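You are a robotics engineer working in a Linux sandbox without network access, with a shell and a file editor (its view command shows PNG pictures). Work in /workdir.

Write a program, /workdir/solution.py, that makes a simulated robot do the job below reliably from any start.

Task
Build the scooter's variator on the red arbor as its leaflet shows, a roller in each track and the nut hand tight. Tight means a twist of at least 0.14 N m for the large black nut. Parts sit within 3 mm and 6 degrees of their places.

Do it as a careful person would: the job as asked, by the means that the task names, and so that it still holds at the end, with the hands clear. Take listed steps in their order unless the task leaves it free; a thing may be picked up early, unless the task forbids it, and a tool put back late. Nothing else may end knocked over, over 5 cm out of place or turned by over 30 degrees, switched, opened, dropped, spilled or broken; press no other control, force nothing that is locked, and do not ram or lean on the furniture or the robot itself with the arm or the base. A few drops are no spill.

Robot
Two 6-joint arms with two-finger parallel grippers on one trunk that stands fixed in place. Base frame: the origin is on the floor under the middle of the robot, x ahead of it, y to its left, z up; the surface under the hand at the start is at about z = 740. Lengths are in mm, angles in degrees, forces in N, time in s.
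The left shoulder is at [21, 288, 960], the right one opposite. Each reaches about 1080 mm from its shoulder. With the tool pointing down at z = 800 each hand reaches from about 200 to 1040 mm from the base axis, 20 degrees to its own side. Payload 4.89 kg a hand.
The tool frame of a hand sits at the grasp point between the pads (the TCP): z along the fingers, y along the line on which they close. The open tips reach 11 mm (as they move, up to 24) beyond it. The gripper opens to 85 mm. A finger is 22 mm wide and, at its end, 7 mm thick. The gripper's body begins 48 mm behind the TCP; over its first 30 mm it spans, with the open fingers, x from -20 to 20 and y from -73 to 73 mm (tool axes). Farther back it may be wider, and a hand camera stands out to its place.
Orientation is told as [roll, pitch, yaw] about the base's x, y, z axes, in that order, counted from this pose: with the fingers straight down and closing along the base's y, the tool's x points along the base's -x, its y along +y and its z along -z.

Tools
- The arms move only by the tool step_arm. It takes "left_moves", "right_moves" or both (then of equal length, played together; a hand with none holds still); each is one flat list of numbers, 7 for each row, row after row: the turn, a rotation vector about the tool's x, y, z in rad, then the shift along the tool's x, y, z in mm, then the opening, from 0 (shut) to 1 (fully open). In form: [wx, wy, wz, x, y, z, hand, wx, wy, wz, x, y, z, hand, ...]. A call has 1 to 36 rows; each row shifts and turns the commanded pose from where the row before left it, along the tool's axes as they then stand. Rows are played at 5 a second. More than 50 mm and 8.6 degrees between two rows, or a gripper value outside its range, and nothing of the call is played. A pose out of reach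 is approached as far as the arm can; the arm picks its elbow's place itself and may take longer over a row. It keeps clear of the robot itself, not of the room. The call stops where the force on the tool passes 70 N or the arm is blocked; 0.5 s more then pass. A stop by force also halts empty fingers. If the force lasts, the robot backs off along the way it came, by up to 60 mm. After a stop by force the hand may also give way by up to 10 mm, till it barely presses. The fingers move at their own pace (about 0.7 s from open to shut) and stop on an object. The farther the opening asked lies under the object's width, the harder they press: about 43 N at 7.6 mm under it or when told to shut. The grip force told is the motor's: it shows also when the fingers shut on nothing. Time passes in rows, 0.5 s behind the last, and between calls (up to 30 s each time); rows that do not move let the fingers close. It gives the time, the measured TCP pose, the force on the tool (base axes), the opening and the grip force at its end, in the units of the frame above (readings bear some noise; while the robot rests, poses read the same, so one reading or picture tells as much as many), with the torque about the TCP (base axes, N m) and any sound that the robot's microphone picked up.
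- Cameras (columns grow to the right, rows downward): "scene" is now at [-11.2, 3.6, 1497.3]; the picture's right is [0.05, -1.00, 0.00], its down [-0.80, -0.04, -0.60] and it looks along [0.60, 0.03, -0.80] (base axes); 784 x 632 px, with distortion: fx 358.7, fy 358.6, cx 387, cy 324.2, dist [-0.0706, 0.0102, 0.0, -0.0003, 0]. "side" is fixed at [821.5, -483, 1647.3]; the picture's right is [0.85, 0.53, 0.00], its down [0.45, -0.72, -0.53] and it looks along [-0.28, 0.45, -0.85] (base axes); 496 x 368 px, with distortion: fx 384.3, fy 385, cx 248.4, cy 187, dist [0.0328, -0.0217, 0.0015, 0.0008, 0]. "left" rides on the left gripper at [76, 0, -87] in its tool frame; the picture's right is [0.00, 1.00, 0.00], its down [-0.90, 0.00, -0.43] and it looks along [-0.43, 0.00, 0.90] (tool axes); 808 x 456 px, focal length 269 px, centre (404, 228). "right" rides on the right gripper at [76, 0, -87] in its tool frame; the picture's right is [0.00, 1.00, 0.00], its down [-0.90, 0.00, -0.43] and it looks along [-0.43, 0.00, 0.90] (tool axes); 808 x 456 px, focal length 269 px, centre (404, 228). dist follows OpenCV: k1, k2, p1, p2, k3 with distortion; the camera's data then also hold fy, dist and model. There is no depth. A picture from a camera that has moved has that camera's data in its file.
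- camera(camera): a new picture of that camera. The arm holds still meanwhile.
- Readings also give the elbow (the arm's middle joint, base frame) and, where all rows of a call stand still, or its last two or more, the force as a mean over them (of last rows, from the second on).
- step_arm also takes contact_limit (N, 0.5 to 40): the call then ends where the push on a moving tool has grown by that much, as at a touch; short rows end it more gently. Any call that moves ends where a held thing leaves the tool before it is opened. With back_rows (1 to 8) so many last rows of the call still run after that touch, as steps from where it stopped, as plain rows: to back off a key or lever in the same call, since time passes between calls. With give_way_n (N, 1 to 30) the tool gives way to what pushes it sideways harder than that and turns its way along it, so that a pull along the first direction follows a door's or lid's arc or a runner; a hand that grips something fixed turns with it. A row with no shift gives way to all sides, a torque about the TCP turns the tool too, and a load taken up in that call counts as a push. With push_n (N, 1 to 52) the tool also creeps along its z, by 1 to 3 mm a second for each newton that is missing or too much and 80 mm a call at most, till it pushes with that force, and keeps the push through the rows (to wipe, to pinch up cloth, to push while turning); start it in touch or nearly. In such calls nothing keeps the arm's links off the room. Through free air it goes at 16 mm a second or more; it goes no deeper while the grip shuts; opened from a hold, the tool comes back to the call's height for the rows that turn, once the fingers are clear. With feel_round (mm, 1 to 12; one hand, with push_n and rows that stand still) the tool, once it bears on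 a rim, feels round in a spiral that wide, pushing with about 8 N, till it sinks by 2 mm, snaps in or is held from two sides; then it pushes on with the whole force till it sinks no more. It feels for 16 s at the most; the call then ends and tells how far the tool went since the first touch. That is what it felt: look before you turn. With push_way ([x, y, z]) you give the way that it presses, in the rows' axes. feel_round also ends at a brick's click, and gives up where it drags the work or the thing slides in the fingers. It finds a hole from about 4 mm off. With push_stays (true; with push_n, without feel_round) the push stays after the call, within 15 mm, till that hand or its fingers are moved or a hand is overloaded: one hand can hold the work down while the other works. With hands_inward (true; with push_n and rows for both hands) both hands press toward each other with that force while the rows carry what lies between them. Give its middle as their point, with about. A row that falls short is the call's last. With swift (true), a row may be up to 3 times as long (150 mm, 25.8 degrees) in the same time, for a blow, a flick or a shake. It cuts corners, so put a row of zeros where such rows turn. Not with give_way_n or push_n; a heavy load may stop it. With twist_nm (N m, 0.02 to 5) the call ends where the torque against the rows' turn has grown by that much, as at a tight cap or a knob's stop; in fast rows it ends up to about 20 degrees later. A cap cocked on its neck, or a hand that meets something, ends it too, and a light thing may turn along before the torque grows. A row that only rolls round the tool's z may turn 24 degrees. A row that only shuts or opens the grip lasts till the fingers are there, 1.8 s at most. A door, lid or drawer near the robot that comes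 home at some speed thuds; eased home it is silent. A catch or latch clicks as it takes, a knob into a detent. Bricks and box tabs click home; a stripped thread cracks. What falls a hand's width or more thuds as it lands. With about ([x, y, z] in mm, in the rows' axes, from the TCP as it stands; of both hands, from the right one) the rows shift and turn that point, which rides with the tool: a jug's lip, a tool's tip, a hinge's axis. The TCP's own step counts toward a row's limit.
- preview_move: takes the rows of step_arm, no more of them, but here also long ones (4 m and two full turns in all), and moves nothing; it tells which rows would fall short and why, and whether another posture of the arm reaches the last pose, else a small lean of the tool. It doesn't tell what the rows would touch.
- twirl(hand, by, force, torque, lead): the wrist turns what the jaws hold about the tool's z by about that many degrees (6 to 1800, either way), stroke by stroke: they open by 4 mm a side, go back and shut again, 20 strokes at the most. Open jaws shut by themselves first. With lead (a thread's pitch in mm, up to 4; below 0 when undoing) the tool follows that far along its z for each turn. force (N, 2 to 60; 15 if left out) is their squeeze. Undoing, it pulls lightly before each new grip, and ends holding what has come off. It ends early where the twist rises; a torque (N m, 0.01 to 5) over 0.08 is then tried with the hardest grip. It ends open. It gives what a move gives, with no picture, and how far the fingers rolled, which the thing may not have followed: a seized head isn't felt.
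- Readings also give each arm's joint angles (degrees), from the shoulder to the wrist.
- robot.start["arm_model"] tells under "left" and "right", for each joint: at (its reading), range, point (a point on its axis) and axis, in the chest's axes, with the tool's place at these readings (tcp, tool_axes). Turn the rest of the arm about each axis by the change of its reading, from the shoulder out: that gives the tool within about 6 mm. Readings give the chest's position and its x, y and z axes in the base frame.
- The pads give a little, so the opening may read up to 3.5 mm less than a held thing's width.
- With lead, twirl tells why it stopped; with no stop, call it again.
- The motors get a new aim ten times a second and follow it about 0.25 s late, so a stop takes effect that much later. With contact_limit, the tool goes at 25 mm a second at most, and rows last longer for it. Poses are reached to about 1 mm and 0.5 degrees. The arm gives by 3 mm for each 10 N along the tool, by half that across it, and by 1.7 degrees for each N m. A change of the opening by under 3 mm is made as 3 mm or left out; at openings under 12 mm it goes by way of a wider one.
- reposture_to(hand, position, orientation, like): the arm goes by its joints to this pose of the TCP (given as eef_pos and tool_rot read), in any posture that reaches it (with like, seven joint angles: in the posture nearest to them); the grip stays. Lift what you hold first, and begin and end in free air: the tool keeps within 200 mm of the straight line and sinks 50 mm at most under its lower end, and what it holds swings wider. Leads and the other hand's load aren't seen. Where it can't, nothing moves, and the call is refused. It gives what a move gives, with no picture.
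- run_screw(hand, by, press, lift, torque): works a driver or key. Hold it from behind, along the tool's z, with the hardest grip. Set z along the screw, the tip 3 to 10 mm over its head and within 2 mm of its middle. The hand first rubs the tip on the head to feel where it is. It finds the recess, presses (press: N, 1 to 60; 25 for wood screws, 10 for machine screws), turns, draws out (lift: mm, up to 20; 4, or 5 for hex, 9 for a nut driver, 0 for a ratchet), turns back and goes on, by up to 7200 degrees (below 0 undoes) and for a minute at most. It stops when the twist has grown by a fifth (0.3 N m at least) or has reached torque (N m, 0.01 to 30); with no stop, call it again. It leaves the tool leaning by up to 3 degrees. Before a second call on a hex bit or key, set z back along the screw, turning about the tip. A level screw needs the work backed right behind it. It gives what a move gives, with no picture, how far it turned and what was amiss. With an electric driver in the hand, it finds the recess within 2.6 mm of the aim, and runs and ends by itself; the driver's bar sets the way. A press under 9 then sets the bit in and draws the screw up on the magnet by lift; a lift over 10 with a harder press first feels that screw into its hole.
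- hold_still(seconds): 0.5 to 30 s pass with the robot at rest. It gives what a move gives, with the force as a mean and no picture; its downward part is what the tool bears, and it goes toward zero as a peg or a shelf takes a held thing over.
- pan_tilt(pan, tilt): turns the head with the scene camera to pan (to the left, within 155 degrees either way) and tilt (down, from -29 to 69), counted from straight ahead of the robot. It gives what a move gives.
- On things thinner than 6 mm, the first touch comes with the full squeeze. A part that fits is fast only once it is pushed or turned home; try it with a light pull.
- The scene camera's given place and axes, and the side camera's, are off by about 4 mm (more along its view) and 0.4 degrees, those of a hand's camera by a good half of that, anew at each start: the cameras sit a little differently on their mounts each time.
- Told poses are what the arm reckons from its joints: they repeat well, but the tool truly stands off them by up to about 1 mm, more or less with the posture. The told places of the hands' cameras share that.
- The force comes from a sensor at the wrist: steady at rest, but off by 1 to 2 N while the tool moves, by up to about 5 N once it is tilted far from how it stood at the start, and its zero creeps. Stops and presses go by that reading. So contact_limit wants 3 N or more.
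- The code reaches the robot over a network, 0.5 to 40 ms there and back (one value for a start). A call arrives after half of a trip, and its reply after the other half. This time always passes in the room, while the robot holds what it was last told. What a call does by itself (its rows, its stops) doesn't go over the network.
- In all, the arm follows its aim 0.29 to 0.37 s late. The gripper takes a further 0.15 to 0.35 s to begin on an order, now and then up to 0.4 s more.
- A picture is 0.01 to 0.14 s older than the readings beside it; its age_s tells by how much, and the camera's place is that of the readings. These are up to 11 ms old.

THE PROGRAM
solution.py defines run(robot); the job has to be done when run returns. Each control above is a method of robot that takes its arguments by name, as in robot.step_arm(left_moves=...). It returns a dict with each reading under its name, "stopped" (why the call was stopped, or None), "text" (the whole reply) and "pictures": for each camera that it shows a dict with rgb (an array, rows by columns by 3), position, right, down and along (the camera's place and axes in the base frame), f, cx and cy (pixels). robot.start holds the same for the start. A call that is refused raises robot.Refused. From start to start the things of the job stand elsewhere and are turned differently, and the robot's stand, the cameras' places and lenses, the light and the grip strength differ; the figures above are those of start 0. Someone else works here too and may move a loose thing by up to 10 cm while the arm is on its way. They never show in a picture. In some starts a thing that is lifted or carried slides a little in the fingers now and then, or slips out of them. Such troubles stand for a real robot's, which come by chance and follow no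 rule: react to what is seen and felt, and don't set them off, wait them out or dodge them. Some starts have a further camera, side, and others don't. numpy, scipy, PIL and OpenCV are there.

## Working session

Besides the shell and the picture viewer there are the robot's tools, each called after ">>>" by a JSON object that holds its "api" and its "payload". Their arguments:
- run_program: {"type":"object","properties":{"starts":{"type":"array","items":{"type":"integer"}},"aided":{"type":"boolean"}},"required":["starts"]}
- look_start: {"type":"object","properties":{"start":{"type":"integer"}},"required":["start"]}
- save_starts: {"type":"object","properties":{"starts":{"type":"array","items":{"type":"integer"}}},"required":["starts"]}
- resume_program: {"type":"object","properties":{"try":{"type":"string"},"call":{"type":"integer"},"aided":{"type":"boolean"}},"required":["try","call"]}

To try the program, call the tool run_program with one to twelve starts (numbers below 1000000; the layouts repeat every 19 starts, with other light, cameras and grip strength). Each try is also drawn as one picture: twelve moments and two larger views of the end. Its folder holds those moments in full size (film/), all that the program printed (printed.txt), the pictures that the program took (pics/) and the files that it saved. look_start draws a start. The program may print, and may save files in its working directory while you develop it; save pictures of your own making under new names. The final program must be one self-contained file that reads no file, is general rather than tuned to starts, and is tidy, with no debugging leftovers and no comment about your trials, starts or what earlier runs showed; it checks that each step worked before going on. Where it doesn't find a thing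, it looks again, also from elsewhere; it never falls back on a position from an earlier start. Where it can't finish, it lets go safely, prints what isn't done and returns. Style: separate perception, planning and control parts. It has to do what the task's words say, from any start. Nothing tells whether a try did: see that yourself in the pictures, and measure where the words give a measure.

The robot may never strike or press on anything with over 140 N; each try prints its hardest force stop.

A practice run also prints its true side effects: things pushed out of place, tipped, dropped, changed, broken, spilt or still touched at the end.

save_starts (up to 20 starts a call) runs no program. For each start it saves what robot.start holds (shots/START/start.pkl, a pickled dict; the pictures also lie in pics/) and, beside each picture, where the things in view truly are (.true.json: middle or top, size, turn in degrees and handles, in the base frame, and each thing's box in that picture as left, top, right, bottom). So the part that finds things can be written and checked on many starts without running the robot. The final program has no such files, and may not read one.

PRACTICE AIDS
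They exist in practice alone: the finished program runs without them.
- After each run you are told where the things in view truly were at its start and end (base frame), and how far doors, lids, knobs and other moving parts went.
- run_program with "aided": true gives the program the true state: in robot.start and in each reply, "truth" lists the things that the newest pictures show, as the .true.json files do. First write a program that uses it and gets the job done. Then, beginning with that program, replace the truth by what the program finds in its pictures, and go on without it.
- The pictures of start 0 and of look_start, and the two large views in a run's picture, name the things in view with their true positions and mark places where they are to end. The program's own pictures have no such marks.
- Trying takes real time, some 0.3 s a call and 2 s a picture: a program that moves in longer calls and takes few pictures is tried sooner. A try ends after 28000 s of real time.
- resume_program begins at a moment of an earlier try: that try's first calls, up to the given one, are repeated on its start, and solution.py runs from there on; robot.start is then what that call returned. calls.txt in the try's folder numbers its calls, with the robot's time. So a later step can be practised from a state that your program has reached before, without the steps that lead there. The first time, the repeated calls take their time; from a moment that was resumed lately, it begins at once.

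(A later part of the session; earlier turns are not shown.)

```bash
cd /workdir && wc -l src/* && cat mk.sh && cat src/c_shapes.py
```

```text
   115 src/a_head.py
   211 src/b_views.py
   480 src/c_shapes.py
   334 src/d_survey.py
   490 src/e_plan.py
   160 src/f_hand.py
   556 src/g_job.py
  2346 total
#!/bin/bash
# usage: mk.sh "abc" file...  -> solution.py
m=$1; shift
cat $(ls src/[$m]_*.py) "$@" > solution.py

# =============================================================================
# Perception: the shapes of the parts
# =============================================================================

@dataclass
class Piece:
    """A body: its sharp edges, its round walls (radius, foot, top) and a test for being inside."""
    edges: np.ndarray
    walls: list
    holds: object


def section(*polygons):
    """A test for lying within a plane figure; further polygons are holes in the first."""
    cell, low = 0.2, np.min(polygons[0], axis=0) - 1.0
    cells = [np.round((np.array(p) - low) / cell).astype(np.int32) for p in polygons]
    grid = np.zeros(cells[0].max(axis=0)[::-1] + 6, np.uint8)
    cv2.fillPoly(grid, cells, 1)
    grid = cv2.erode(grid, np.ones((3, 3), np.uint8)).astype(bool)

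    def holds(a, b):
        return grid[np.clip((b - low[1]) / cell + 0.5, 0, grid.shape[0] - 1).astype(int),
                    np.clip((a - low[0]) / cell + 0.5, 0, grid.shape[1] - 1).astype(int)]
    return holds


def lathe(profile, rims=None, step=1.5):
    """A turned body from its profile of (radius, height); rims are the corners that show."""
    inside = section(profile)
    walls = [(a[0], a[1], b[1]) for a, b in zip(profile, profile[1:]) if a[0] == b[0] and b[1] > a[1] + 4]
    edges = np.vstack([circle(r, z, step) for r, z in rims or profile])
    return Piece(edges, walls, lambda x, y, z: inside(np.hypot(x, y), z))


def prism(corners, foot, top, bore=None, upright_edges=True, step=1.5):
    corners = np.array(corners, float)
    edges = [loop(corners, z, step) for z in (foot, top)]
    if upright_edges:
        edges += [line([*c, foot], [*c, top], step) for c in corners]
    holes = []
    if bore:
        edges += [circle(bore, z, step) for z in (foot, top)]
        holes = [circle(bore, 0)[:, :2]]
    inside = section(corners, *holes)
    return Piece(np.vstack(edges), [], lambda x, y, z: inside(x, y) & (z > foot + 0.2) & (z < top - 0.2))


def unmarked(piece):
    """A body whose edges are too faint to go by."""
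    return replace(piece, edges=piece.edges[:0])


def markings(edges, angles=(0,)):
    """Edges without a body, repeated round the axis."""
    return Piece(np.vstack([carried(np.vstack(edges), turn("z", a)) for a in angles]), [], None)


@dataclass(frozen=True)
class Rest:
    """A way to lie on a level surface: the axes, the middle's height and the period of the yaw."""
    axes: np.ndarray
    height: float
    period: float


class Shape:
    """A kind of part.  Its pieces stand on z = 0; its own frame lies at half its height.

    The first of its rests is the one in which it is mounted.  A disc that can come
    to lie upside down is given the rims (radius, height) of its underside.
    """

    def __init__(self, name, radius, height, period, *pieces, rests=None, underside=()):
        self.name, self.radius, self.height, self.round = name, radius, height, period == 0
        self.pieces = pieces
        self.edges = carried(np.vstack([p.edges for p in pieces]), np.eye(3), -UP * height / 2)
        self.hull = np.vstack([circle(radius * k / 3, z * height / 2, 14)[:, :3] for k in (0.3, 1, 2, 3) for z in (-1, 1)])
        self.underside = [circle(r, z - height / 2, 2.5) for r, z in underside]
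        self.rests = rests or [Rest(turn("x", angle), height / 2, period) for angle in ((0, 180) if underside else (0,))]

    def holds(self, points):
        x, y, z = np.moveaxis(points + UP * self.height / 2, -1, 0)
        return np.any([p.holds(x, y, z) for p in self.pieces if p.holds], axis=0)

    def hides(self, points, eye):
        """Which points this shape hides from an eye, all in its own frame."""
        rays = unit(eye - points)
        nearest = -(points * rays).sum(axis=1)
        span = np.hypot(self.radius, self.height / 2)
        begin = np.maximum(nearest - span, 0.6)
        steps = begin[:, None] + np.linspace(0, 1, 40) ** 1.5 * np.maximum(nearest + span - begin, 0)[:, None]
        return self.holds(points[:, None] + steps[..., None] * rays[:, None]).any(axis=1)

    def outline_from(self, eye):
        """The edges and contours that an eye in the shape's frame sees."""
        lines = [*self.underside] if self.underside and eye[2] < -self.height else [self.edges]
        for radius, foot, top in (w for p in self.pieces for w in p.walls):
            if np.hypot(*eye[:2]) > 1.5 * radius:
                spread = np.degrees(np.arccos(radius / np.hypot(*eye[:2])))
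                for side in (-1, 1):
                    at = radius * heading(bearing(eye) + side * spread) - UP * self.height / 2
                    lines.append(line(at + foot * UP, at + top * UP))
        outline = np.vstack(lines)
        end_on = np.abs((unit(eye - outline[:, :3]) * outline[:, 3:]).sum(axis=1)) > 0.95
        return outline[~end_on & ~self.hides(outline[:, :3], eye)]


def ring(name, radius, bore, height):
    return Shape(name, radius, height, 0, lathe([(bore, 0), (radius, 0), (radius, height), (bore, height)]))


def round_about(radii_and_angles, angles):
    return np.array([r * heading(a + b)[:2] for a in angles for r, b in radii_and_angles])


def oblong(x, y):
    return np.array([(x, y), (-x, y), (-x, -y), (x, -y)], float)


def u_form(back, half_width):
    return [(-back, -half_width), (7, -half_width), (7, -2.2), (-0.4, -2.2),
            (-0.4, 2.2), (7, 2.2), (7, half_width), (-back, half_width)]


RIBS = (0, 120, 240)
TRACKS = (30, 90, 150, 210, 270, 330)
BEDS = [(x, y, 0) for x in (-95.5, -45.5) for y in (-70, 0, 70)]
PEGS = [(82.3, 75, 18.5), (82.3, -28.5, 18.5)]
BOARD_EDGES = loop(oblong(123.5, 109.5), 10, step=6)
NOTCH = [(50.7, -7.7), (38.4, -10.2), (38.4, 10.2), (50.7, 7.7)]

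ARBOR = Shape(
    "arbor", 95, 142.3, 90,
    prism(oblong(66.7, 66.7), 0, 10, upright_edges=False, step=6),
    lathe([(0, 10), (18.5, 10), (18.5, 35.4), (7, 35.4), (7, 122), (6, 122), (6, 141.3), (5, 142.3), (0, 142.3)],
          rims=[(18.5, 35.4)], step=3),
    markings([circle(5, 142.3, 0.7)]),
    *[unmarked(prism(circle(6, 0)[:, :2] + bolt, 10, 14)) for bolt in oblong(57, 57)])
BOARD = Shape(
    "roller board", 166, 25, 360,
    prism(oblong(123.5, 109.5), 0, 10, upright_edges=False, step=6),
    *[unmarked(prism(oblong(1.5, 100) + [rail, 0], 9, 11.5)) for rail in (-104, -87, -54, -37)],
    *[unmarked(prism(circle(r, 0)[:, :2] + peg[:2], 9, top)) for peg in PEGS for r, top in ((9, peg[2]), (5.5, 25))])
FACE = Shape(
    "pulley face", 56, 33.6, 0,
    lathe([(7.4, 0), (50, 0), (50, 10), (56, 10), (56, 13), (15, 27), (15, 33.6), (7.4, 33.6)],
          rims=[(56, 13), (15, 33.6), (7.4, 33.6)], step=2.5),
    underside=[(56, 10), (17.9, 0), (8, 0)])
CUP = Shape(
    "roller cup", 56, 40, 120,
    lathe([(12.1, 0), (18, 0), (56, 11), (56, 29), (52.5, 29), (52.5, 15), (18, 7), (18, 26), (12.1, 26)],
          rims=[(56, 29), (52.5, 29), (18, 26), (12.1, 26)], step=4),
    markings([line([24, y, 18], [48, y, 23.2], 4) for y in (-9.9, -8.1, 8.1, 9.9)], TRACKS),
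    markings([line([r, y, 26], [r, y, 39], 1.5) for r, y in ((43.6, 1.4), (43.6, -1.4), (50, 1.4), (50, -1.4))]
             + [line([43.8, y, 39.5], [49.8, y, 39.5], 1) for y in (-1.3, 1.3)], RIBS),
    underside=[(56, 11), (12.1, 0)])
PLATE = Shape(
    "ramp plate", 51, 11.6, 120,
    prism(round_about(NOTCH + [(50.7, a) for a in np.linspace(7.7, 112.3, 24)[1:-1]], RIBS), 0, 2.5,
          upright_edges=False),
    lathe([(7.65, 2.5), (13, 2.5), (13, 11.6), (7.65, 11.6)], rims=[(13, 11.6), (7.65, 11.6)]),
    underside=[(50.7, 0), (7.65, 0)])
GEAR = Shape(
    "starter gear", 28, 10, 360 / 22,
    prism(round_about([(24.6, -5.3), (27.9, -3.1), (27.9, 3.1), (24.6, 5.3)], np.arange(22) * 360 / 22),
          0, 10, bore=7.5, upright_edges=False))
SHIM = ring("copper shim", 15.3, 8.2, 2)
WASHER = ring("gold washer", 13.3, 6.8, 3)
SLEEVE = Shape(
    "drive sleeve", 11.7, 30, 0,
    lathe([(7.9, 0), (10.7, 0), (11.7, 1), (11.7, 29), (10.7, 30), (7.9, 30)],
          rims=[(7.9, 0), (11.4, 0.3), (11.4, 29.7), (7.9, 30)]),
    rests=[Rest(np.eye(3), 15, 0), Rest(turn("x", 90), 11.4, 180)])
ROLLER = Shape(
    "roller", 9, 14, 0,
    lathe([(3, 0), (7.7, 0), (8.7, 1), (8.7, 13), (7.7, 14), (3, 14)],
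          rims=[(6.1, 0), (8.35, 0.3), (8.35, 13.7), (6.1, 14)]),
    rests=[Rest(turn("x", 90), 9, 180), Rest(np.eye(3), 7, 0)])
NUT = Shape(
    "nut", 11, 12, 60, prism(round_about([(11, 0)], range(0, 360, 60)), 0, 12, bore=5.8),
    rests=[Rest(np.eye(3), 6, 60), Rest(turn("x", 90), 9.5, 180)])
SLIDE = Shape(
    "slide piece", 12, 17.5, 360, prism(u_form(7, 9.5), 7.8, 17.5), prism(u_form(4.3, 6.1), 1, 7.8),
    rests=[Rest(turn(axis, angle), height, 360) for axis, angle, height in (
        ("x", 0, 8.75), ("x", 180, 8.75), ("x", 90, 9.5), ("x", -90, 9.5), ("y", 90, 7), ("y", -98, 7.5))])
ONE_WAY_UP = (FACE, CUP, PLATE, SLIDE)
RIMS = {  # how parts look at any yaw
    CUP: Shape("", CUP.radius, CUP.height, 0, CUP.pieces[0]),
    PLATE: Shape("", PLATE.radius, PLATE.height, 0, markings([circle(50.7, 1.5, 3)]), PLATE.pieces[1]),
    GEAR: ring("", 26.5, 7.5, GEAR.height)}


@dataclass(eq=False)
class Thing:
    """A shape at a place (its middle).

    support is the share of its outline that the pictures bear out; evidence weighs
    that by the outline's length, so that different shapes can be compared.
    """
    shape: Shape
    place: np.ndarray
    axes: np.ndarray = field(default_factory=lambda: np.eye(3))
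    support: float = 0.0
    evidence: float = 0.0

    @property
    def yaw(self):
        return bearing(self.axes[:, 0]) if abs(self.axes[2, 0]) < 0.7 else bearing(self.axes[:, 1]) - 90

    @property
    def lean(self):
        """How far its axis stands off the attitude in which it is mounted."""
        return abs(slant(self.plain().axes[:, 2]) - slant(self.shape.rests[0].axes[:, 2]))

    @cached_property
    def edges(self):
        return self.shape.edges[:, :3] @ self.axes.T + self.place

    @property
    def foot(self):
        """The height of its lowest point."""
        return min(self.edges[:, 2].min(), self.point(0, 0, 0)[2])

    @cached_property
    def relief(self):
        """A map of the height of its top, zero beside it."""
        relief = np.zeros(MAP_SIZE, np.float32)
        near = np.linalg.norm(MAP - self.place[:2], axis=-1) < self.shape.radius + 10
        places, tops = MAP[near], relief[near]
        for z in np.arange(self.place[2] + self.shape.height / 2 + 10, self.foot, -0.5):
            inside = self.shape.holds(self.local(np.column_stack([places, np.full(len(places), z)])))
            tops[inside] = np.maximum(tops[inside], z + 0.4)
        relief[near] = tops
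        np.maximum.at(relief, cells(self.edges), self.edges[:, 2])
        return relief

    def local(self, points):
        return (points - self.place) @ self.axes

    def point(self, x, y, z):
        """A point of the thing, its height counted from the thing's foot."""
        return self.place + self.axes @ [x, y, z - self.shape.height / 2]

    def seen_from(self, pose):
        """The thing in the frame of a tool at this pose."""
        axes = tool_axes(pose)
        return replace(self, place=(self.place - pose[:3]) @ axes, axes=axes.T @ self.axes)

    def carried_to(self, pose):
        """A thing given in the tool frame, with the tool at this pose."""
        axes = tool_axes(pose)
        return replace(self, place=pose[:3] + axes @ self.place, axes=axes @ self.axes)

    def plain(self):
        """The same thing, with its axes rid of turns that leave its shape as it is."""
        axes = self.axes @ turn("x", 180) if self.axes[2, 2] < 0 and self.shape not in ONE_WAY_UP else self.axes
        if self.shape.round:
            axes = turn("ZX", bearing(axes[:, 2]) + 90, slant(axes[:, 2]))
        return replace(self, axes=axes)

    def settled(self):
        """The thing turned into the nearest attitude in which it rests on a level surface."""
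        ups = [sign * self.plain().axes @ rest.axes[2] for rest in self.shape.rests for sign in (1, -1)]
        up = min(ups, key=slant)
        return self.moved(np.array([0, 0, 0, *unit(np.cross(up, UP)) * slant(up)]))

    def on_table(self):
        """The thing as it lies flat on the table."""
        return replace(self.settled(), place=np.array([*self.place[:2], TABLE + self.shape.height / 2]))

    def outline(self, view, covers=()):
        """What a view sees of the thing, in the thing's frame."""
        own = self.shape.outline_from(self.local(view.place))
        points = own[:, :3] @ self.axes.T + self.place
        seen = view.shows(view.pixels(points), points)
        for other in covers:
            seen &= ~other.shape.hides(other.local(points), other.local(view.place))
        return own[seen]

    def moved(self, by, frame=np.eye(3)):
        """The thing shifted and turned about its middle by a vector of six, in a frame's axes."""
        spin = Rotation.from_rotvec(frame @ by[3:], degrees=True).as_matrix()
        return replace(self, place=self.place + frame @ by[:3], axes=spin @ self.axes)


def rated(thing, views, covers=()):
    """The thing with the share of its outline that the views bear out."""
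    values = np.concatenate([edge_support(v, carried(thing.outline(v, covers), thing.axes, thing.place))
                             for v in views])
    fair_sight = len(views) * len(thing.shape.edges) / 4 if covers else 20
    return replace(thing, support=float(values.sum() / max(len(values), fair_sight)),
                   evidence=float((values - 0.33).sum()))


def explained(thing, views, covers):
    """The share of the pictures' edges on and close round a thing that lie on its outline or on a known one."""
    on_outline, total = 0.0, 1.0
    for view in views:
        points = [t.outline(view)[:, :3] @ t.axes.T + t.place for t in (thing, *covers)]
        gaps = []
        for pixels in (view.pixels(points[0]), view.pixels(np.vstack(points))):
            marks = np.ones(view.hidden.shape, np.uint8)
            marks[tuple(np.clip(pixels, 0, view.size - 1).round().astype(int).T[::-1])] = 0
            gaps.append(cv2.distanceTransform(marks, cv2.DIST_L2, 5))
        region = (view.shadow([thing.edges]) | (gaps[0] < 6)) & ~view.hidden
        edges = np.maximum(view.slopes[:, region].max(axis=0) - 100.0, 0)
        on_outline += edges[gaps[0][region] < 2.1].sum()
        total += edges[(gaps[0][region] < 2.1) | (gaps[1][region] > 2.1)].sum()
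    return on_outline / total


def shown_through(thing, others, views):
    """How well the pictures bear out those edges of other things which this one would hide."""
    values = [np.zeros(1)]
    for view, other in product(views, others):
        outline = carried(other.outline(view, [o for o in others if o is not other]), other.axes, other.place)
        hidden = thing.shape.hides(thing.local(outline[:, :3]), thing.local(view.place))
        values.append(edge_support(view, outline[hidden]))
    return float(np.concatenate(values).mean())


def refined(thing, views, spread, frame=np.eye(3), covers=(), reaches=(3, 2, 1.5, 1.5)):
    """Fits a thing to the views; spread is how far it may shift and turn, in a frame's axes."""
    def placed(outline):
        def at(q):
            now = thing.moved(q, frame)
            return carried(outline, now.axes, now.place)
        return at

    def tracks(p):
        return [(v, placed(thing.moved(p, frame).outline(v, covers))) for v in views]

    best = fit_outlines(tracks, np.zeros(6), np.maximum(spread, 1e-3), reaches)
    return rated(thing.moved(best, frame), views, covers)


def best_shift(thing, views, shifts, covers=()):
    """The thing at that one of the shifts where its outline meets the most edges."""
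    total, count = np.zeros(len(shifts)), 0
    for view in views:
        outline = carried(thing.outline(view, covers), thing.axes, thing.place)
        outline = outline[::max(1, len(outline) // 70)]
        if len(outline):
            total += view.edges_met(outline, shifts)
            count += len(outline)
    return replace(thing, place=thing.place + shifts[total.argmax()], support=total.max() / max(count, 25))


def shift_grid(radius, step, heights=(0,)):
    ticks = np.arange(-np.ceil(radius / step), np.ceil(radius / step) + 1) * step
    return np.array([(x, y, z) for x, y, z in product(ticks, ticks, heights) if np.hypot(x, y) <= radius + step / 2])


def sought(thing, views, shifts, turns, spread, frame=np.eye(3), covers=(), keep=1):
    """The best fit among shifts and turns (rotation vectors) of a thing, in a frame's axes."""
    tries = [best_shift(thing.moved(np.array([0, 0, 0, *t]), frame), views, shifts @ frame.T, covers) for t in turns]
    tries.sort(key=lambda t: -t.support)
    return max((refined(t, views, spread, frame, covers, reaches=(2, 1.5, 1.5)) for t in tries[:keep]),
               key=lambda t: t.evidence)


def leanings(most, step):
    """Directions and angles by which something may lean, spread evenly."""
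    return [(way, tilt) for tilt in np.arange(0, most + 1, step)
            for way in np.linspace(0, 360, max(1, round(330 / step * np.sin(np.radians(tilt)))), endpoint=False)]


def tumbled(thing, views, radius, lean, spin, covers):
    """The best fit of a thing that may be shifted any way, lean and be spun round its axis, within limits."""
    turns = [(way, tilt, twist - way) for way, tilt in leanings(lean, 15) for twist in spins(spin, step=18)[:, 2]]
    turns = Rotation.from_euler("ZXZ", turns, degrees=True).as_rotvec(degrees=True)
    shifts = shift_grid(radius, 1.2, np.arange(-radius, radius + 1, 1.8))
    shifts = shifts[np.linalg.norm(shifts, axis=1) < radius + 1]
    return sought(thing, views, shifts, turns, [2, 2, 2, 8, 8, 0 if thing.shape.round else 8], thing.axes, covers, keep=8)


def askew(shape, views, feet, covers):
    """The best fit of a disc or ring that leans any way, with its lowest side as high as one of the feet under it."""
    middle = feet.mean(axis=0)
    tries = [best_shift(Thing(RIMS.get(shape, shape), middle + UP * (shape.height / 2 + shape.radius * tilt / 80),
                              turn("ZX", way, tilt) @ rest.axes), views, feet - middle)
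             for way, tilt in leanings(42, 7 if shape.radius > 20 else 14) for rest in RIMS.get(shape, shape).rests]
    tries.sort(key=lambda t: -t.support)
    rim = max((refined(t, views, [3, 3, 3, 4, 4, 0], t.axes, covers) for t in tries[:8]), key=lambda t: t.evidence)
    return sought(replace(rim, shape=shape), views, np.zeros((1, 3)), spins(shape.rests[0].period / 2, step=2),
                  [1, 1, 1, 2, 2, 0 if shape.round else 3], rim.axes, covers, keep=4)


def spins(span, axis=UP, step=1.5):
    return np.arange(-int(span / step), int(span / step) + 1)[:, None] * step * np.array(axis)


def hue_of(thing, views, percentile):
    """How much bluer than the table the top of a thing is."""
    points = np.column_stack([MAP[thing.relief > 0], thing.relief[thing.relief > 0]])
    hues = []
    for view in views:
        pixels = view.pixels(points)
        hues += list(view.colours(pixels[:, None], view.hues)[view.shows(pixels, points), 0])
    return float(np.percentile(hues, percentile)) if hues else 0.0


def best_of(fits, least_support):
    return max((t for t in fits if t.support > least_support), key=lambda t: t.evidence, default=None)


def located(shape, views, near, level, radius, rests=None, covers=(), keep=4):
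    """The best fit of a shape that rests on a level, within a radius of a place."""
    step = 1.6 / max(v.scale(np.array([near[0], near[1], level])) for v in views)
    shifts = shift_grid(radius, step)
    guesses = []
    for rest in rests or shape.rests:
        count = max(1, round(rest.period / min(12, np.degrees(2 * step / shape.radius))))
        tries = [best_shift(Thing(shape, np.array([near[0], near[1], level + rest.height]),
                                  turn("z", k * rest.period / count) @ rest.axes), views, shifts, covers)
                 for k in range(count)]
        guesses += [t for k, t in enumerate(tries)
                    if t.support >= max(tries[k - 1].support, tries[(k + 1) % count].support)]
    guesses.sort(key=lambda t: -t.support)
    fits = [refined(t, views, [2, 2, 0.7, 0.3, 0.3, 6], covers=covers) for t in guesses[:keep]]
    return max(fits, key=lambda t: t.evidence)


# =============================================================================
# Perception: how a hand camera sits on its mount
# =============================================================================

def pad_outline(view):
    """The contours of the finger pads, in the base frame."""
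    inner, outer, tip = view.width / 2 + 0.17, view.width / 2 + 6.5, tip_reach(view.width)
    lines = []
    for s in (-1, 1):
        lines += [line([11, s * (inner + 1), tip - 3], [11, s * (outer - 1), tip - 3], 0.5),
                  line([11, s * outer, tip - 5], [11, s * outer, tip - 13]),
                  line([6, s * inner, tip + 0.7], [-6, s * inner, tip + 0.7]),
                  line([-11, s * inner, tip - 6], [-11, s * inner, tip - 34], 2)]
    return carried(np.vstack(lines), tool_axes(view.pose), view.pose[:3])


def mount_tracks(views, arbor=None):
    """Tracks for fit_outlines: six parameters of the mount, then six of the arbor."""
    def placed(view, outline, on_arbor):
        def at(q):
            view.remount(q[:6])
            return carried(outline, arbor.moved(q[6:]).axes, arbor.place + q[6:9]) if on_arbor else outline
        return at

    def tracks(p):
        for view in views:
            view.remount(p[:6])
        return ([(v, placed(v, pad_outline(v), False)) for v in views]
                + [(v, placed(v, arbor.moved(p[6:]).outline(v), True)) for v in views if arbor])
    return tracks


def mount_from_pads(views):
    """A first correction of a hand camera, from where its own open fingers show."""
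    ticks = np.arange(-9, 9.1, 0.75)
    shifts = np.array(list(product(ticks, ticks, np.arange(-10, 10.1, 1.0))))
    total = np.zeros(len(shifts))
    for view in views:
        view.remount(np.zeros(6))
        total += view.edges_met(pad_outline(view), -shifts @ view.axes.T)
    start = [*shifts[total.argmax()], 0, 0, 0]
    mount = fit_outlines(mount_tracks(views), start, [3, 3, 3, 0.03, 0.03, 0.03], (3, 2, 1.5))
    for view in views:
        view.remount(mount)
    return mount


def mount_and_arbor(views, mount, arbor):
    """Fits the camera's mount and the arbor together, to views from several sides."""
    best = fit_outlines(mount_tracks(views, arbor), [*mount, 0, 0, 0, 0, 0, 0],
                        [1, 1, 1, 0.3, 0.3, 0.3, 3, 3, 2, 0.3, 0.3, 3], (3, 2, 1.5, 1.5))
    for view in views:
        view.remount(best[:6])
    arbor = rated(arbor.moved(best[6:]), views)
    tip = arbor.point(0, 0, ARBOR.height)
    return best[:6], replace(arbor, place=tip - UP * ARBOR.height / 2, axes=turn("z", wrap(arbor.yaw, 90)))
```

```bash
cd /workdir && cat src/d_survey.py && cat t45.py
```

```text
# =============================================================================
# Perception: the table from high above
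# =============================================================================

HUES = {ROLLER: (1.1, -0.48), SHIM: (-0.2, 0.1), WASHER: (0.05, -0.1),
        SLIDE: (0.33, -0.13), SLEEVE: (0.33, -0.13), NUT: (0.33, -0.13)}
SHADED_RED = 0.55


def tint_of(view):
    """How much bluer, redder and lighter than the table top each pixel is; notes the table's hue."""
    red, green, blue = np.moveaxis(np.log(cv2.GaussianBlur(view.rgb, (0, 0), 0.7) + 8), -1, 0)
    tint = np.dstack([blue - red, red - green, green])
    near = (view.from_above(~view.hidden, TABLE) > 0.99) & (np.linalg.norm(MAP - view.place[:2], axis=-1) < 350)
    seen = view.from_above(tint, TABLE)[near]
    wood = np.percentile(seen, 25, axis=0)
    for _ in range(3):
        wood = np.median(seen[np.abs(seen[:, 0] - wood[0]) < 0.1], axis=0)
    view.wood_hue = float(wood[0])
    return (tint - wood).astype(np.float32)


def peaks(values, least, spacing):
    """The places of a map's local maxima, highest first."""
    tops = (values >= widened(values, spacing)) & (values > least)
    found = []
    for place in MAP[tops][np.argsort(-values[tops])]:
        if all(apart(place, other) > spacing for other in found):
            found.append(place)
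    return found


def footprint(things):
    return np.any([thing.relief > 0 for thing in things], axis=0)


def tall_bodies(thing):
    """Cylinders round the parts of a thing that hide the table behind them."""
    if thing.shape is ARBOR:
        cylinders = [(22, 10, 38), (12, 10, 147)]
    elif thing.shape in (FACE, CUP):
        cylinders = [(60, 0, thing.shape.height - 6)]
    else:
        cylinders = []
    return [np.vstack([circle(r, z, 8)[:, :3] for z in heights]) + thing.point(0, 0, 0) for r, *heights in cylinders]


@dataclass(eq=False)
class Spot:
    """A place that stands out in the survey: its hue, and how clearly it is a thing of its own."""
    place: np.ndarray
    hue: np.ndarray
    merit: float

    def hue_gap(self, shape):
        """How unlike a shape's hue this one is; a roller on its end looks as grey as the steel parts."""
        gap = float(np.linalg.norm(self.hue - HUES[shape]))
        return min(gap, self.hue_gap(NUT) + 0.25) if shape is ROLLER else gap


class Survey:
    """What pictures from high above tell: where the table is bare, and where things lie."""

    def __init__(self, views):
        self.views = views
        self.tints = [tint_of(view) for view in views]
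        self.bare = np.zeros(MAP_SIZE, bool)
        for view, tint in zip(views, self.tints):
            wood = (np.abs(tint) < [0.17, 0.12, 1.2]).all(axis=2) & ~view.hidden
            wood = cv2.morphologyEx(wood.astype(np.uint8), cv2.MORPH_OPEN, np.ones((13, 13), np.uint8))
            self.bare |= view.from_above(wood, TABLE + 5) > 0.99
        patches, _ = ndimage.label(self.bare)
        self.bare = patches == np.bincount(patches[self.bare]).argmax()
        self.border = hull_of(self.bare)
        self.table = enclosed(self.border)
        self.bulk = cv2.GaussianBlur(depth_within(self.table & ~self.bare), (0, 0), 1.5)
        self.tint = self.mosaic()

    def mosaic(self, bodies=()):
        """The tints on the map, each cell from the nearest view in which no body hides it."""
        total, weights = 0.0, 1e-30
        for view, tint in zip(self.views, self.tints):
            seen = view.from_above(~(view.hidden | view.shadow(bodies)), TABLE + 10) > 0.99
            weight = seen * (1 + (np.linalg.norm(MAP - view.place[:2], axis=-1) / 380) ** 2) ** -14
            total = total + weight[..., None] * view.from_above(tint, TABLE + 10)
            weights = weights + weight
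        return (total / weights[..., None]).astype(np.float32)

    def views_of(self, place, count=4):
        point = np.array([place[0], place[1], TABLE])
        return sorted((v for v in self.views if v.shows(v.pixels(point))), key=lambda v: apart(v.place, place))[:count]

    def table_edges(self):
        """Points along the table's edges, anticlockwise and with their tangents, as far as the pictures show them."""
        seen = np.any([view.from_above(~view.hidden, TABLE) > 0.99 for view in self.views], axis=0)
        edges = loop(cv2.approxPolyDP(self.border, 10, True)[:, 0], TABLE, 10)
        return edges[depth_within(np.pad(seen[1:-1, 1:-1], 1))[cells(edges)] > 30]

    def arbor(self):
        """The arbor, known by its red square, or None."""
        red = cv2.morphologyEx((self.tint[..., 1] > 0.22).astype(np.uint8), cv2.MORPH_CLOSE, np.ones((9, 9), np.uint8))
        fits = []
        for border in cv2.findContours(red, cv2.RETR_EXTERNAL, cv2.CHAIN_APPROX_SIMPLE)[0]:
            middle, sides, _ = cv2.minAreaRect(border)
            if 110 < CELL * min(sides) and CELL * max(sides) < 170:
                place = MAP_CORNER + CELL * np.array(middle[::-1])
                fits.append(located(ARBOR, self.views_of(place), place, TABLE, 14))
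        return best_of(fits, 0.3)

    def board(self):
        """The roller board, known by its two rows of blue rollers, or None."""
        blue = np.clip(self.tint[..., 0], 0, 1)
        dots = np.clip(cv2.GaussianBlur(blue, (0, 0), 2.5) - cv2.GaussianBlur(blue, (0, 0), 8), 0, None)
        yaws = np.arange(-32, 33, 2.0)
        match = np.array([sum(ndimage.shift(dots, -(turn("z", yaw) @ bed)[:2] / CELL, order=0) for bed in BEDS)
                          for yaw in yaws])
        fits = []
        for place in filter(self.views_of, peaks(match.max(axis=0), 1.5, 20)[:3]):
            rest = Rest(turn("z", yaws[match.argmax(axis=0)[cells(place)]] - 3), BOARD.height / 2, 6)
            fits.append(located(BOARD, self.views_of(place), place, TABLE, 12, [rest]))
        return best_of([thing.on_table() for thing in fits], 0.5)

    def large_parts(self, shapes, known):
        """The fits of large shapes that lie flat on the table, apart from the known things."""
        fits = []
        for place in peaks(self.bulk, 14, 30):
            size = self.bulk[cells(place)]
            if all(apart(place, thing.place) > 30 for thing in known):
                fits.append(best_of([located(shape, self.views_of(place), place, TABLE, 16, keep=2)
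                                     for shape in shapes if 0.45 < size / shape.radius < 1.3], 0))
        return [thing.on_table() for thing in fits if thing]

    def fallen_part(self, shape, known, near):
        """The best fit of a large part that has come down near a place, where it may lean on other things."""
        feet = np.array([near[0], near[1], TABLE]) + shift_grid(120, 2.5, (0, 6, 12))
        covers = [thing for thing in known if thing.shape in (ARBOR, FACE, CUP)]
        for thing in covers:
            feet = feet[np.linalg.norm((feet - thing.place)[:, :2], axis=1) > 30]
        return askew(shape, self.views_of(near), feet, covers)

    def clutter(self, known):
        """A height map of what else stands on the table; the widest things are leaflets that lean back on their stands."""
        explained = depth_within(~footprint(known)) < 10
        unknown = ~self.bare & ~explained
        bulk = depth_within(self.table & unknown)
        depth = depth_within(unknown & (self.table | (depth_within(bulk < 25) < 150)))
        bodies, _ = ndimage.label(bulk > 14)
        for body in np.unique(bodies[(bodies > 0) & (depth > 80)]):
            leaflet = depth_within(~enclosed(hull_of(bodies == body))) < 14
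            depth = np.maximum(depth, CELL * np.logical_or.accumulate(leaflet).cumsum(axis=0))
        return (depth > 3) * (TABLE + np.minimum(4 * depth, 270))

    def small_spots(self, known):
        """The spots where something small stands out from what it lies on."""
        flats = [thing for thing in known if thing.shape in (ARBOR, BOARD, PLATE, GEAR) and thing.foot < TABLE + 20]
        tint = self.mosaic([body for thing in known for body in tall_bodies(thing)])
        contrast, ground = tint.copy(), np.zeros(MAP_SIZE, np.float32)
        for thing in flats:
            contrast[thing.relief > 0] -= np.median(tint[thing.relief > 0], axis=0)
            ground = np.maximum(ground, thing.relief)
        contrast = np.clip(contrast * [80, 130, 40] + 128, 0, 255).astype(np.uint8)
        oddness = np.linalg.norm(contrast - cv2.medianBlur(contrast, 25).astype(np.float32), axis=-1) / 8
        clutter = self.clutter(known)
        bulky = depth_within(clutter < TABLE + 100) < 30
        even = ((widened(ground, 4) + widened(-ground, 4) < 3) & (depth_within(self.table) > 10) & ~bulky)
        even = even.astype(np.float32)
        oddness = (cv2.GaussianBlur(np.minimum(oddness, 4) * even, (0, 0), 2.5)
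                   / np.maximum(cv2.GaussianBlur(even, (0, 0), 2.5), 0.7))
        hue = cv2.GaussianBlur(tint, (0, 0), 2)[..., :2]
        crowding = cv2.GaussianBlur((clutter > 0).astype(np.float32), (0, 0), 12)
        return [Spot(place, hue[cells(place)], oddness[cells(place)] - 4 * crowding[cells(place)])
                for place in peaks(oddness, 1.0, 10) if hue[cells(place)][1] < SHADED_RED
                if all(apart(place, thing.place) > 14 for thing in known if thing.shape is not BOARD)]


# =============================================================================
# Perception: a close look at a part
# =============================================================================

def has_its_hue(thing, views):
    """Whether a thing has its colour: a roller round its brass core, the plate also over the rollers."""
    low, high, percentile = {ROLLER: (0.65, 9, 75), SHIM: (-9, 0.2, 50), WASHER: (-9, 0.4, 50),
                             PLATE: (0.0, 0.95, 90)}.get(thing.shape, (0.0, 0.8, 50))
    return low < hue_of(thing, views, percentile) < high


def stands_out(thing, views):
    """Whether a thing's shape in the pictures is clearly bluer than what is round it."""
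    inside, outside = [np.zeros(1)], [np.zeros(1)]
    for view in views:
        shadow, hues = view.shadow([thing.edges]), cv2.GaussianBlur(view.hues, (0, 0), 1)
        core, border = ndimage.minimum_filter(shadow, 5), ndimage.maximum_filter(shadow, 13) & ~shadow
        inside.append(hues[core & ~view.hidden])
        outside.append(hues[border & ~view.hidden])
    return np.percentile(np.concatenate(inside), 25) > np.percentile(np.concatenate(outside), 75) + 0.12


def sunk_in(thing, other):
    return other.shape.holds(other.local(thing.edges + 2.5 * UP)).mean() > 0.3


def convincing(fits, views, covers, favourite=None):
    """The fit that the pictures bear out best and that leaves the fewest edges over, if any is good enough."""
    merits = {}
    for thing in fits:
        share = explained(thing, views, covers)
        if thing.shape is SLIDE and share > 0.7 or thing is favourite and stands_out(thing, views):
            least = 0.38
        else:
            least = 0.6 if thing.shape.height < 4 and thing.lean > 40 else 0.47
        if thing.support > least and has_its_hue(thing, views) and not any(sunk_in(thing, other) for other in covers):
            merits[thing] = thing.support + share + 0.12 * (thing is favourite)
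    return max(merits, key=merits.get, default=None)


def recognised(shapes, views, near, levels, covers, radius=12, former=None):
    """The one of the shapes that lies near a place on one of the levels, or as it formerly did; or None."""
    fits = [located(shape, views, near, level, radius, covers=covers) for shape, level in product(shapes, levels)]
    resting, fits = best_of([t for t in fits if has_its_hue(t, views)], 0.25), []
    if resting:
        tilted = resting
        for _ in range(3):
            tilted = refined(tilted, views, [2.5, 2.5, 2.5, 8, 8, 0 if tilted.shape.round else 8],
                             tilted.axes, covers, reaches=(4, 3, 2, 1.5, 1.5))
        fits += [resting, tilted]
    if former and not any(t.support > 0.55 for t in fits):
        fits.append(tumbled(former, views, 6, 15, 18, covers))
    return convincing(fits, views, covers, resting if max(levels) < TABLE + 30 else None)


def propped(shapes, views, near, levels, covers):
    """The one of the small shapes that lies near a place in any attitude, or None."""
    guesses = [Thing(shape, np.array([near[0], near[1], np.mean(levels) + 9])) for shape in shapes if shape in HUES]
    most_lean = {SLIDE: 180, SHIM: 45, WASHER: 45}
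    return convincing([tumbled(t, views, 9, most_lean.get(t.shape, 90), 0 if t.shape.round else t.shape.rests[0].period / 2,
                               covers) for t in guesses], views, covers)


def in_fingers(thing, view, twist):
    """Where a thing has come to be between fingers that have closed on it, twisted against its flats."""
    frame = tool_axes(view.pose)
    thing = thing.moved(np.array([*frame[:, 1] * -thing.seen_from(view.pose).place[1], 0, 0, twist]))
    span = 16 if thing.shape in (CUP, PLATE) else 0
    return sought(thing, [view], np.outer(np.arange(-1.5, 1.6, 0.5), frame[:, 0]), spins(span),
                  [0.8, 0.8, 0.15, 0.2, 0.2, span / 5])


def still_in_fingers(thing, view, first_view):
    """Where a carried thing is now: as it was, unless the picture has changed so as to show that it has slid."""
    if len(thing.outline(view)) < 30:
        return thing
    frame = tool_axes(view.pose)
    steady = refined(thing, [view], [0.3, 0.3, 0.3, 0.1, 0.1, 0.1], frame, reaches=(1.5, 1.5))
    sinks = np.outer(np.arange(-9, 1.1, 0.5), frame[2])
    shifts = (sinks[:, None] + np.outer(np.arange(-2, 2.1, 0.5), [1, 0, 0])).reshape(-1, 3)
    swing = 0 if thing.shape.round and abs(thing.axes[:, 2] @ frame[:, 1]) > 0.9 else 24
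    slid = sought(thing, [view], shifts, spins(swing, [0, 1, 0], 3), [1, 0.5, 1.5, 0.1, swing / 6, 0.1], frame)
    margins = {steady: 0.0, slid: 0.12}
    if thing.shape is PLATE:
        margins[sought(thing, [view], shift_grid(0.6, 0.6), spins(24), [0.5, 0.5, 0.3, 0.1, 0.1, 3], frame)] = 0.04
    at_first = {t: rated(t.seen_from(view.pose).carried_to(first_view.pose), [first_view]).support for t in margins}
    return max(margins, key=lambda t: t.support - margins[t] - max(at_first[t] - at_first[steady], 0))


def is_on_stack(thing, stack, views):
    """Whether a fit is a part indeed, rather than the edges of what lies under it."""
    others = [other for other in stack.things if other.shape is not thing.shape]
    return (thing.support > 0.42 and has_its_hue(thing, views)
            and (thing.shape in (ROLLER, SHIM) or thing.support > shown_through(thing, others, views) + 0.05))


def read_stack(stack, shape, views, side):
    """Notes which seats of a kind of part are taken; gives the parts that are at a seat but not in it."""
    arbor = stack.arbors[side]
    if shape in (ROLLER, SLIDE):
        carrier = CUP if shape is ROLLER else PLATE
        stack.parts[carrier] = [sought(stack.parts[carrier][0], views, shift_grid(2.5, 0.5), spins(60),
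                                       [0.7, 0.7, 0.3, 0.2, 0.2, 3], covers=[arbor, *stack.parts[shape]], keep=6)]
    stack.parts[shape], astray = [], []
    for seat in stack.seats(shape, side):
        if shape is ROLLER:
            along = np.outer(np.arange(-4, 10, 0.6), heading(seat.yaw) + 0.3 * UP)
            thing = sought(seat, views, (along[:, None] + shift_grid(1.2, 0.6)).reshape(-1, 3), spins(6, step=3),
                           [1.5, 1.5, 1.5, 2, 0, 3], turn("z", seat.yaw), [arbor, *stack.parts[CUP]])
        elif shape is SLIDE:
            thing = sought(seat, views, shift_grid(3.6, 0.6), spins(4, step=4), [1.5, 1.5, 1.5, 3, 3, 3],
                           covers=[arbor, *stack.parts[PLATE]])
        else:
            heights = np.arange(-2, ARBOR.height - LEAFLET[shape].foot + 2, 0.7)
            turns = spins(shape.rests[0].period / 2, step=2)
            thing = sought(seat, views, shift_grid(1.2, 0.6, heights), turns, [1, 1, 1, 2, 2, 3], covers=[arbor], keep=6)
        if is_on_stack(thing, stack, views):
            seated = abs(thing.place[2] - seat.place[2]) < 2.5 and thing.lean < 8
            (stack.parts[shape] if seated else astray).append(thing)
    return astray


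def caught_on_post(stack, shape, views):
    """A large part that hangs on the arbor's post short of its seat, or None."""
    seat = stack.seats(shape, "left")[0]
    feet = seat.point(0, 0, 0) + shift_grid(12, 1.5, np.arange(-12, ARBOR.height - LEAFLET[shape].foot + 3, 3))
    thing = askew(shape, views, feet, [stack.arbor])
    return thing if thing.place[2] > seat.place[2] + 6 and is_on_stack(thing, stack, views) else None


def bluest_point(points, views):
    """That one of the points which lies deepest within blue patches, in all views but one."""
    shares = []
    for view in views:
        blue = ndimage.binary_fill_holes(cv2.GaussianBlur(view.hues, (0, 0), 1) > 0.75).astype(np.float32)
        shares.append(ndimage.map_coordinates(cv2.GaussianBlur(blue, (0, 0), 7), view.pixels(points).T[::-1], order=1))
    return points[np.sort(shares, axis=0)[1:].sum(axis=0).argmax()]


def stray_on_stack(stack, shape, views, side):
    """A small part that has fallen on the stack and lies anywhere on it, or None."""
    base = stack.arbors[side].point(0, 0, 0)
    covers = [thing for thing in stack.things if thing.shape not in (FACE, SHIM, SLEEVE)]
    levels = [thing.foot + top for flat, top in ((PLATE, 2.5), (GEAR, 10)) for thing in stack.parts[flat]]
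    fits = [recognised([shape], views, base, levels, covers, radius=46)] if levels else []
    if shape is ROLLER:
        points = base + shift_grid(50, 2, np.arange(90, 116, 2))
        for roller in stack.parts[ROLLER]:
            points = points[np.linalg.norm(points - roller.place, axis=1) > 15]
        fits = [tumbled(Thing(ROLLER, bluest_point(points, views)), views, 7, 90, 0, covers)]
    elif shape in (SHIM, GEAR, WASHER):
        heights = np.arange(45, 72, 2.5) if shape is SHIM else np.arange(102, 116, 2.5)
        fits.append(askew(shape, views, base + shift_grid(50, 1.3, heights), covers))
    elif shape is SLIDE:
        fits += [tumbled(replace(seat, place=seat.place + 7 * UP), views, 10, 60, 36, covers)
                 for seat in stack.free_seats(SLIDE, side)]
    return best_of([t for t in fits if t and is_on_stack(t, stack, views) and not stack.has(t)], 0.44)
# large parts: recorded close looks with the new shapes
from rl import *
for run in sys.argv[1:]:
    R=Run(run)
    for n,a,k,r in R.each('recognised'):
        if len(a[0])==1 and a[0][0] in (FACE,CUP,PLATE):
            sh=a[0][0]
            fits=[max((located(sh,a[1],a[2],lv,12,[rest],a[4]) for lv in a[3]),key=lambda t:t.evidence) for rest in sh.rests]
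            new=recognised(*a,**k)
            f=lambda t:t and '%s l%d s%.2f e%d'%(t.place.round(1),t.lean,t.support,t.evidence)
            print(run,n,sh.name,f(r),'|',f(new) if f(new)!=f(r) else 'same','|',[(round(t.support,2),int(t.evidence)) for t in fits],flush=True)
```

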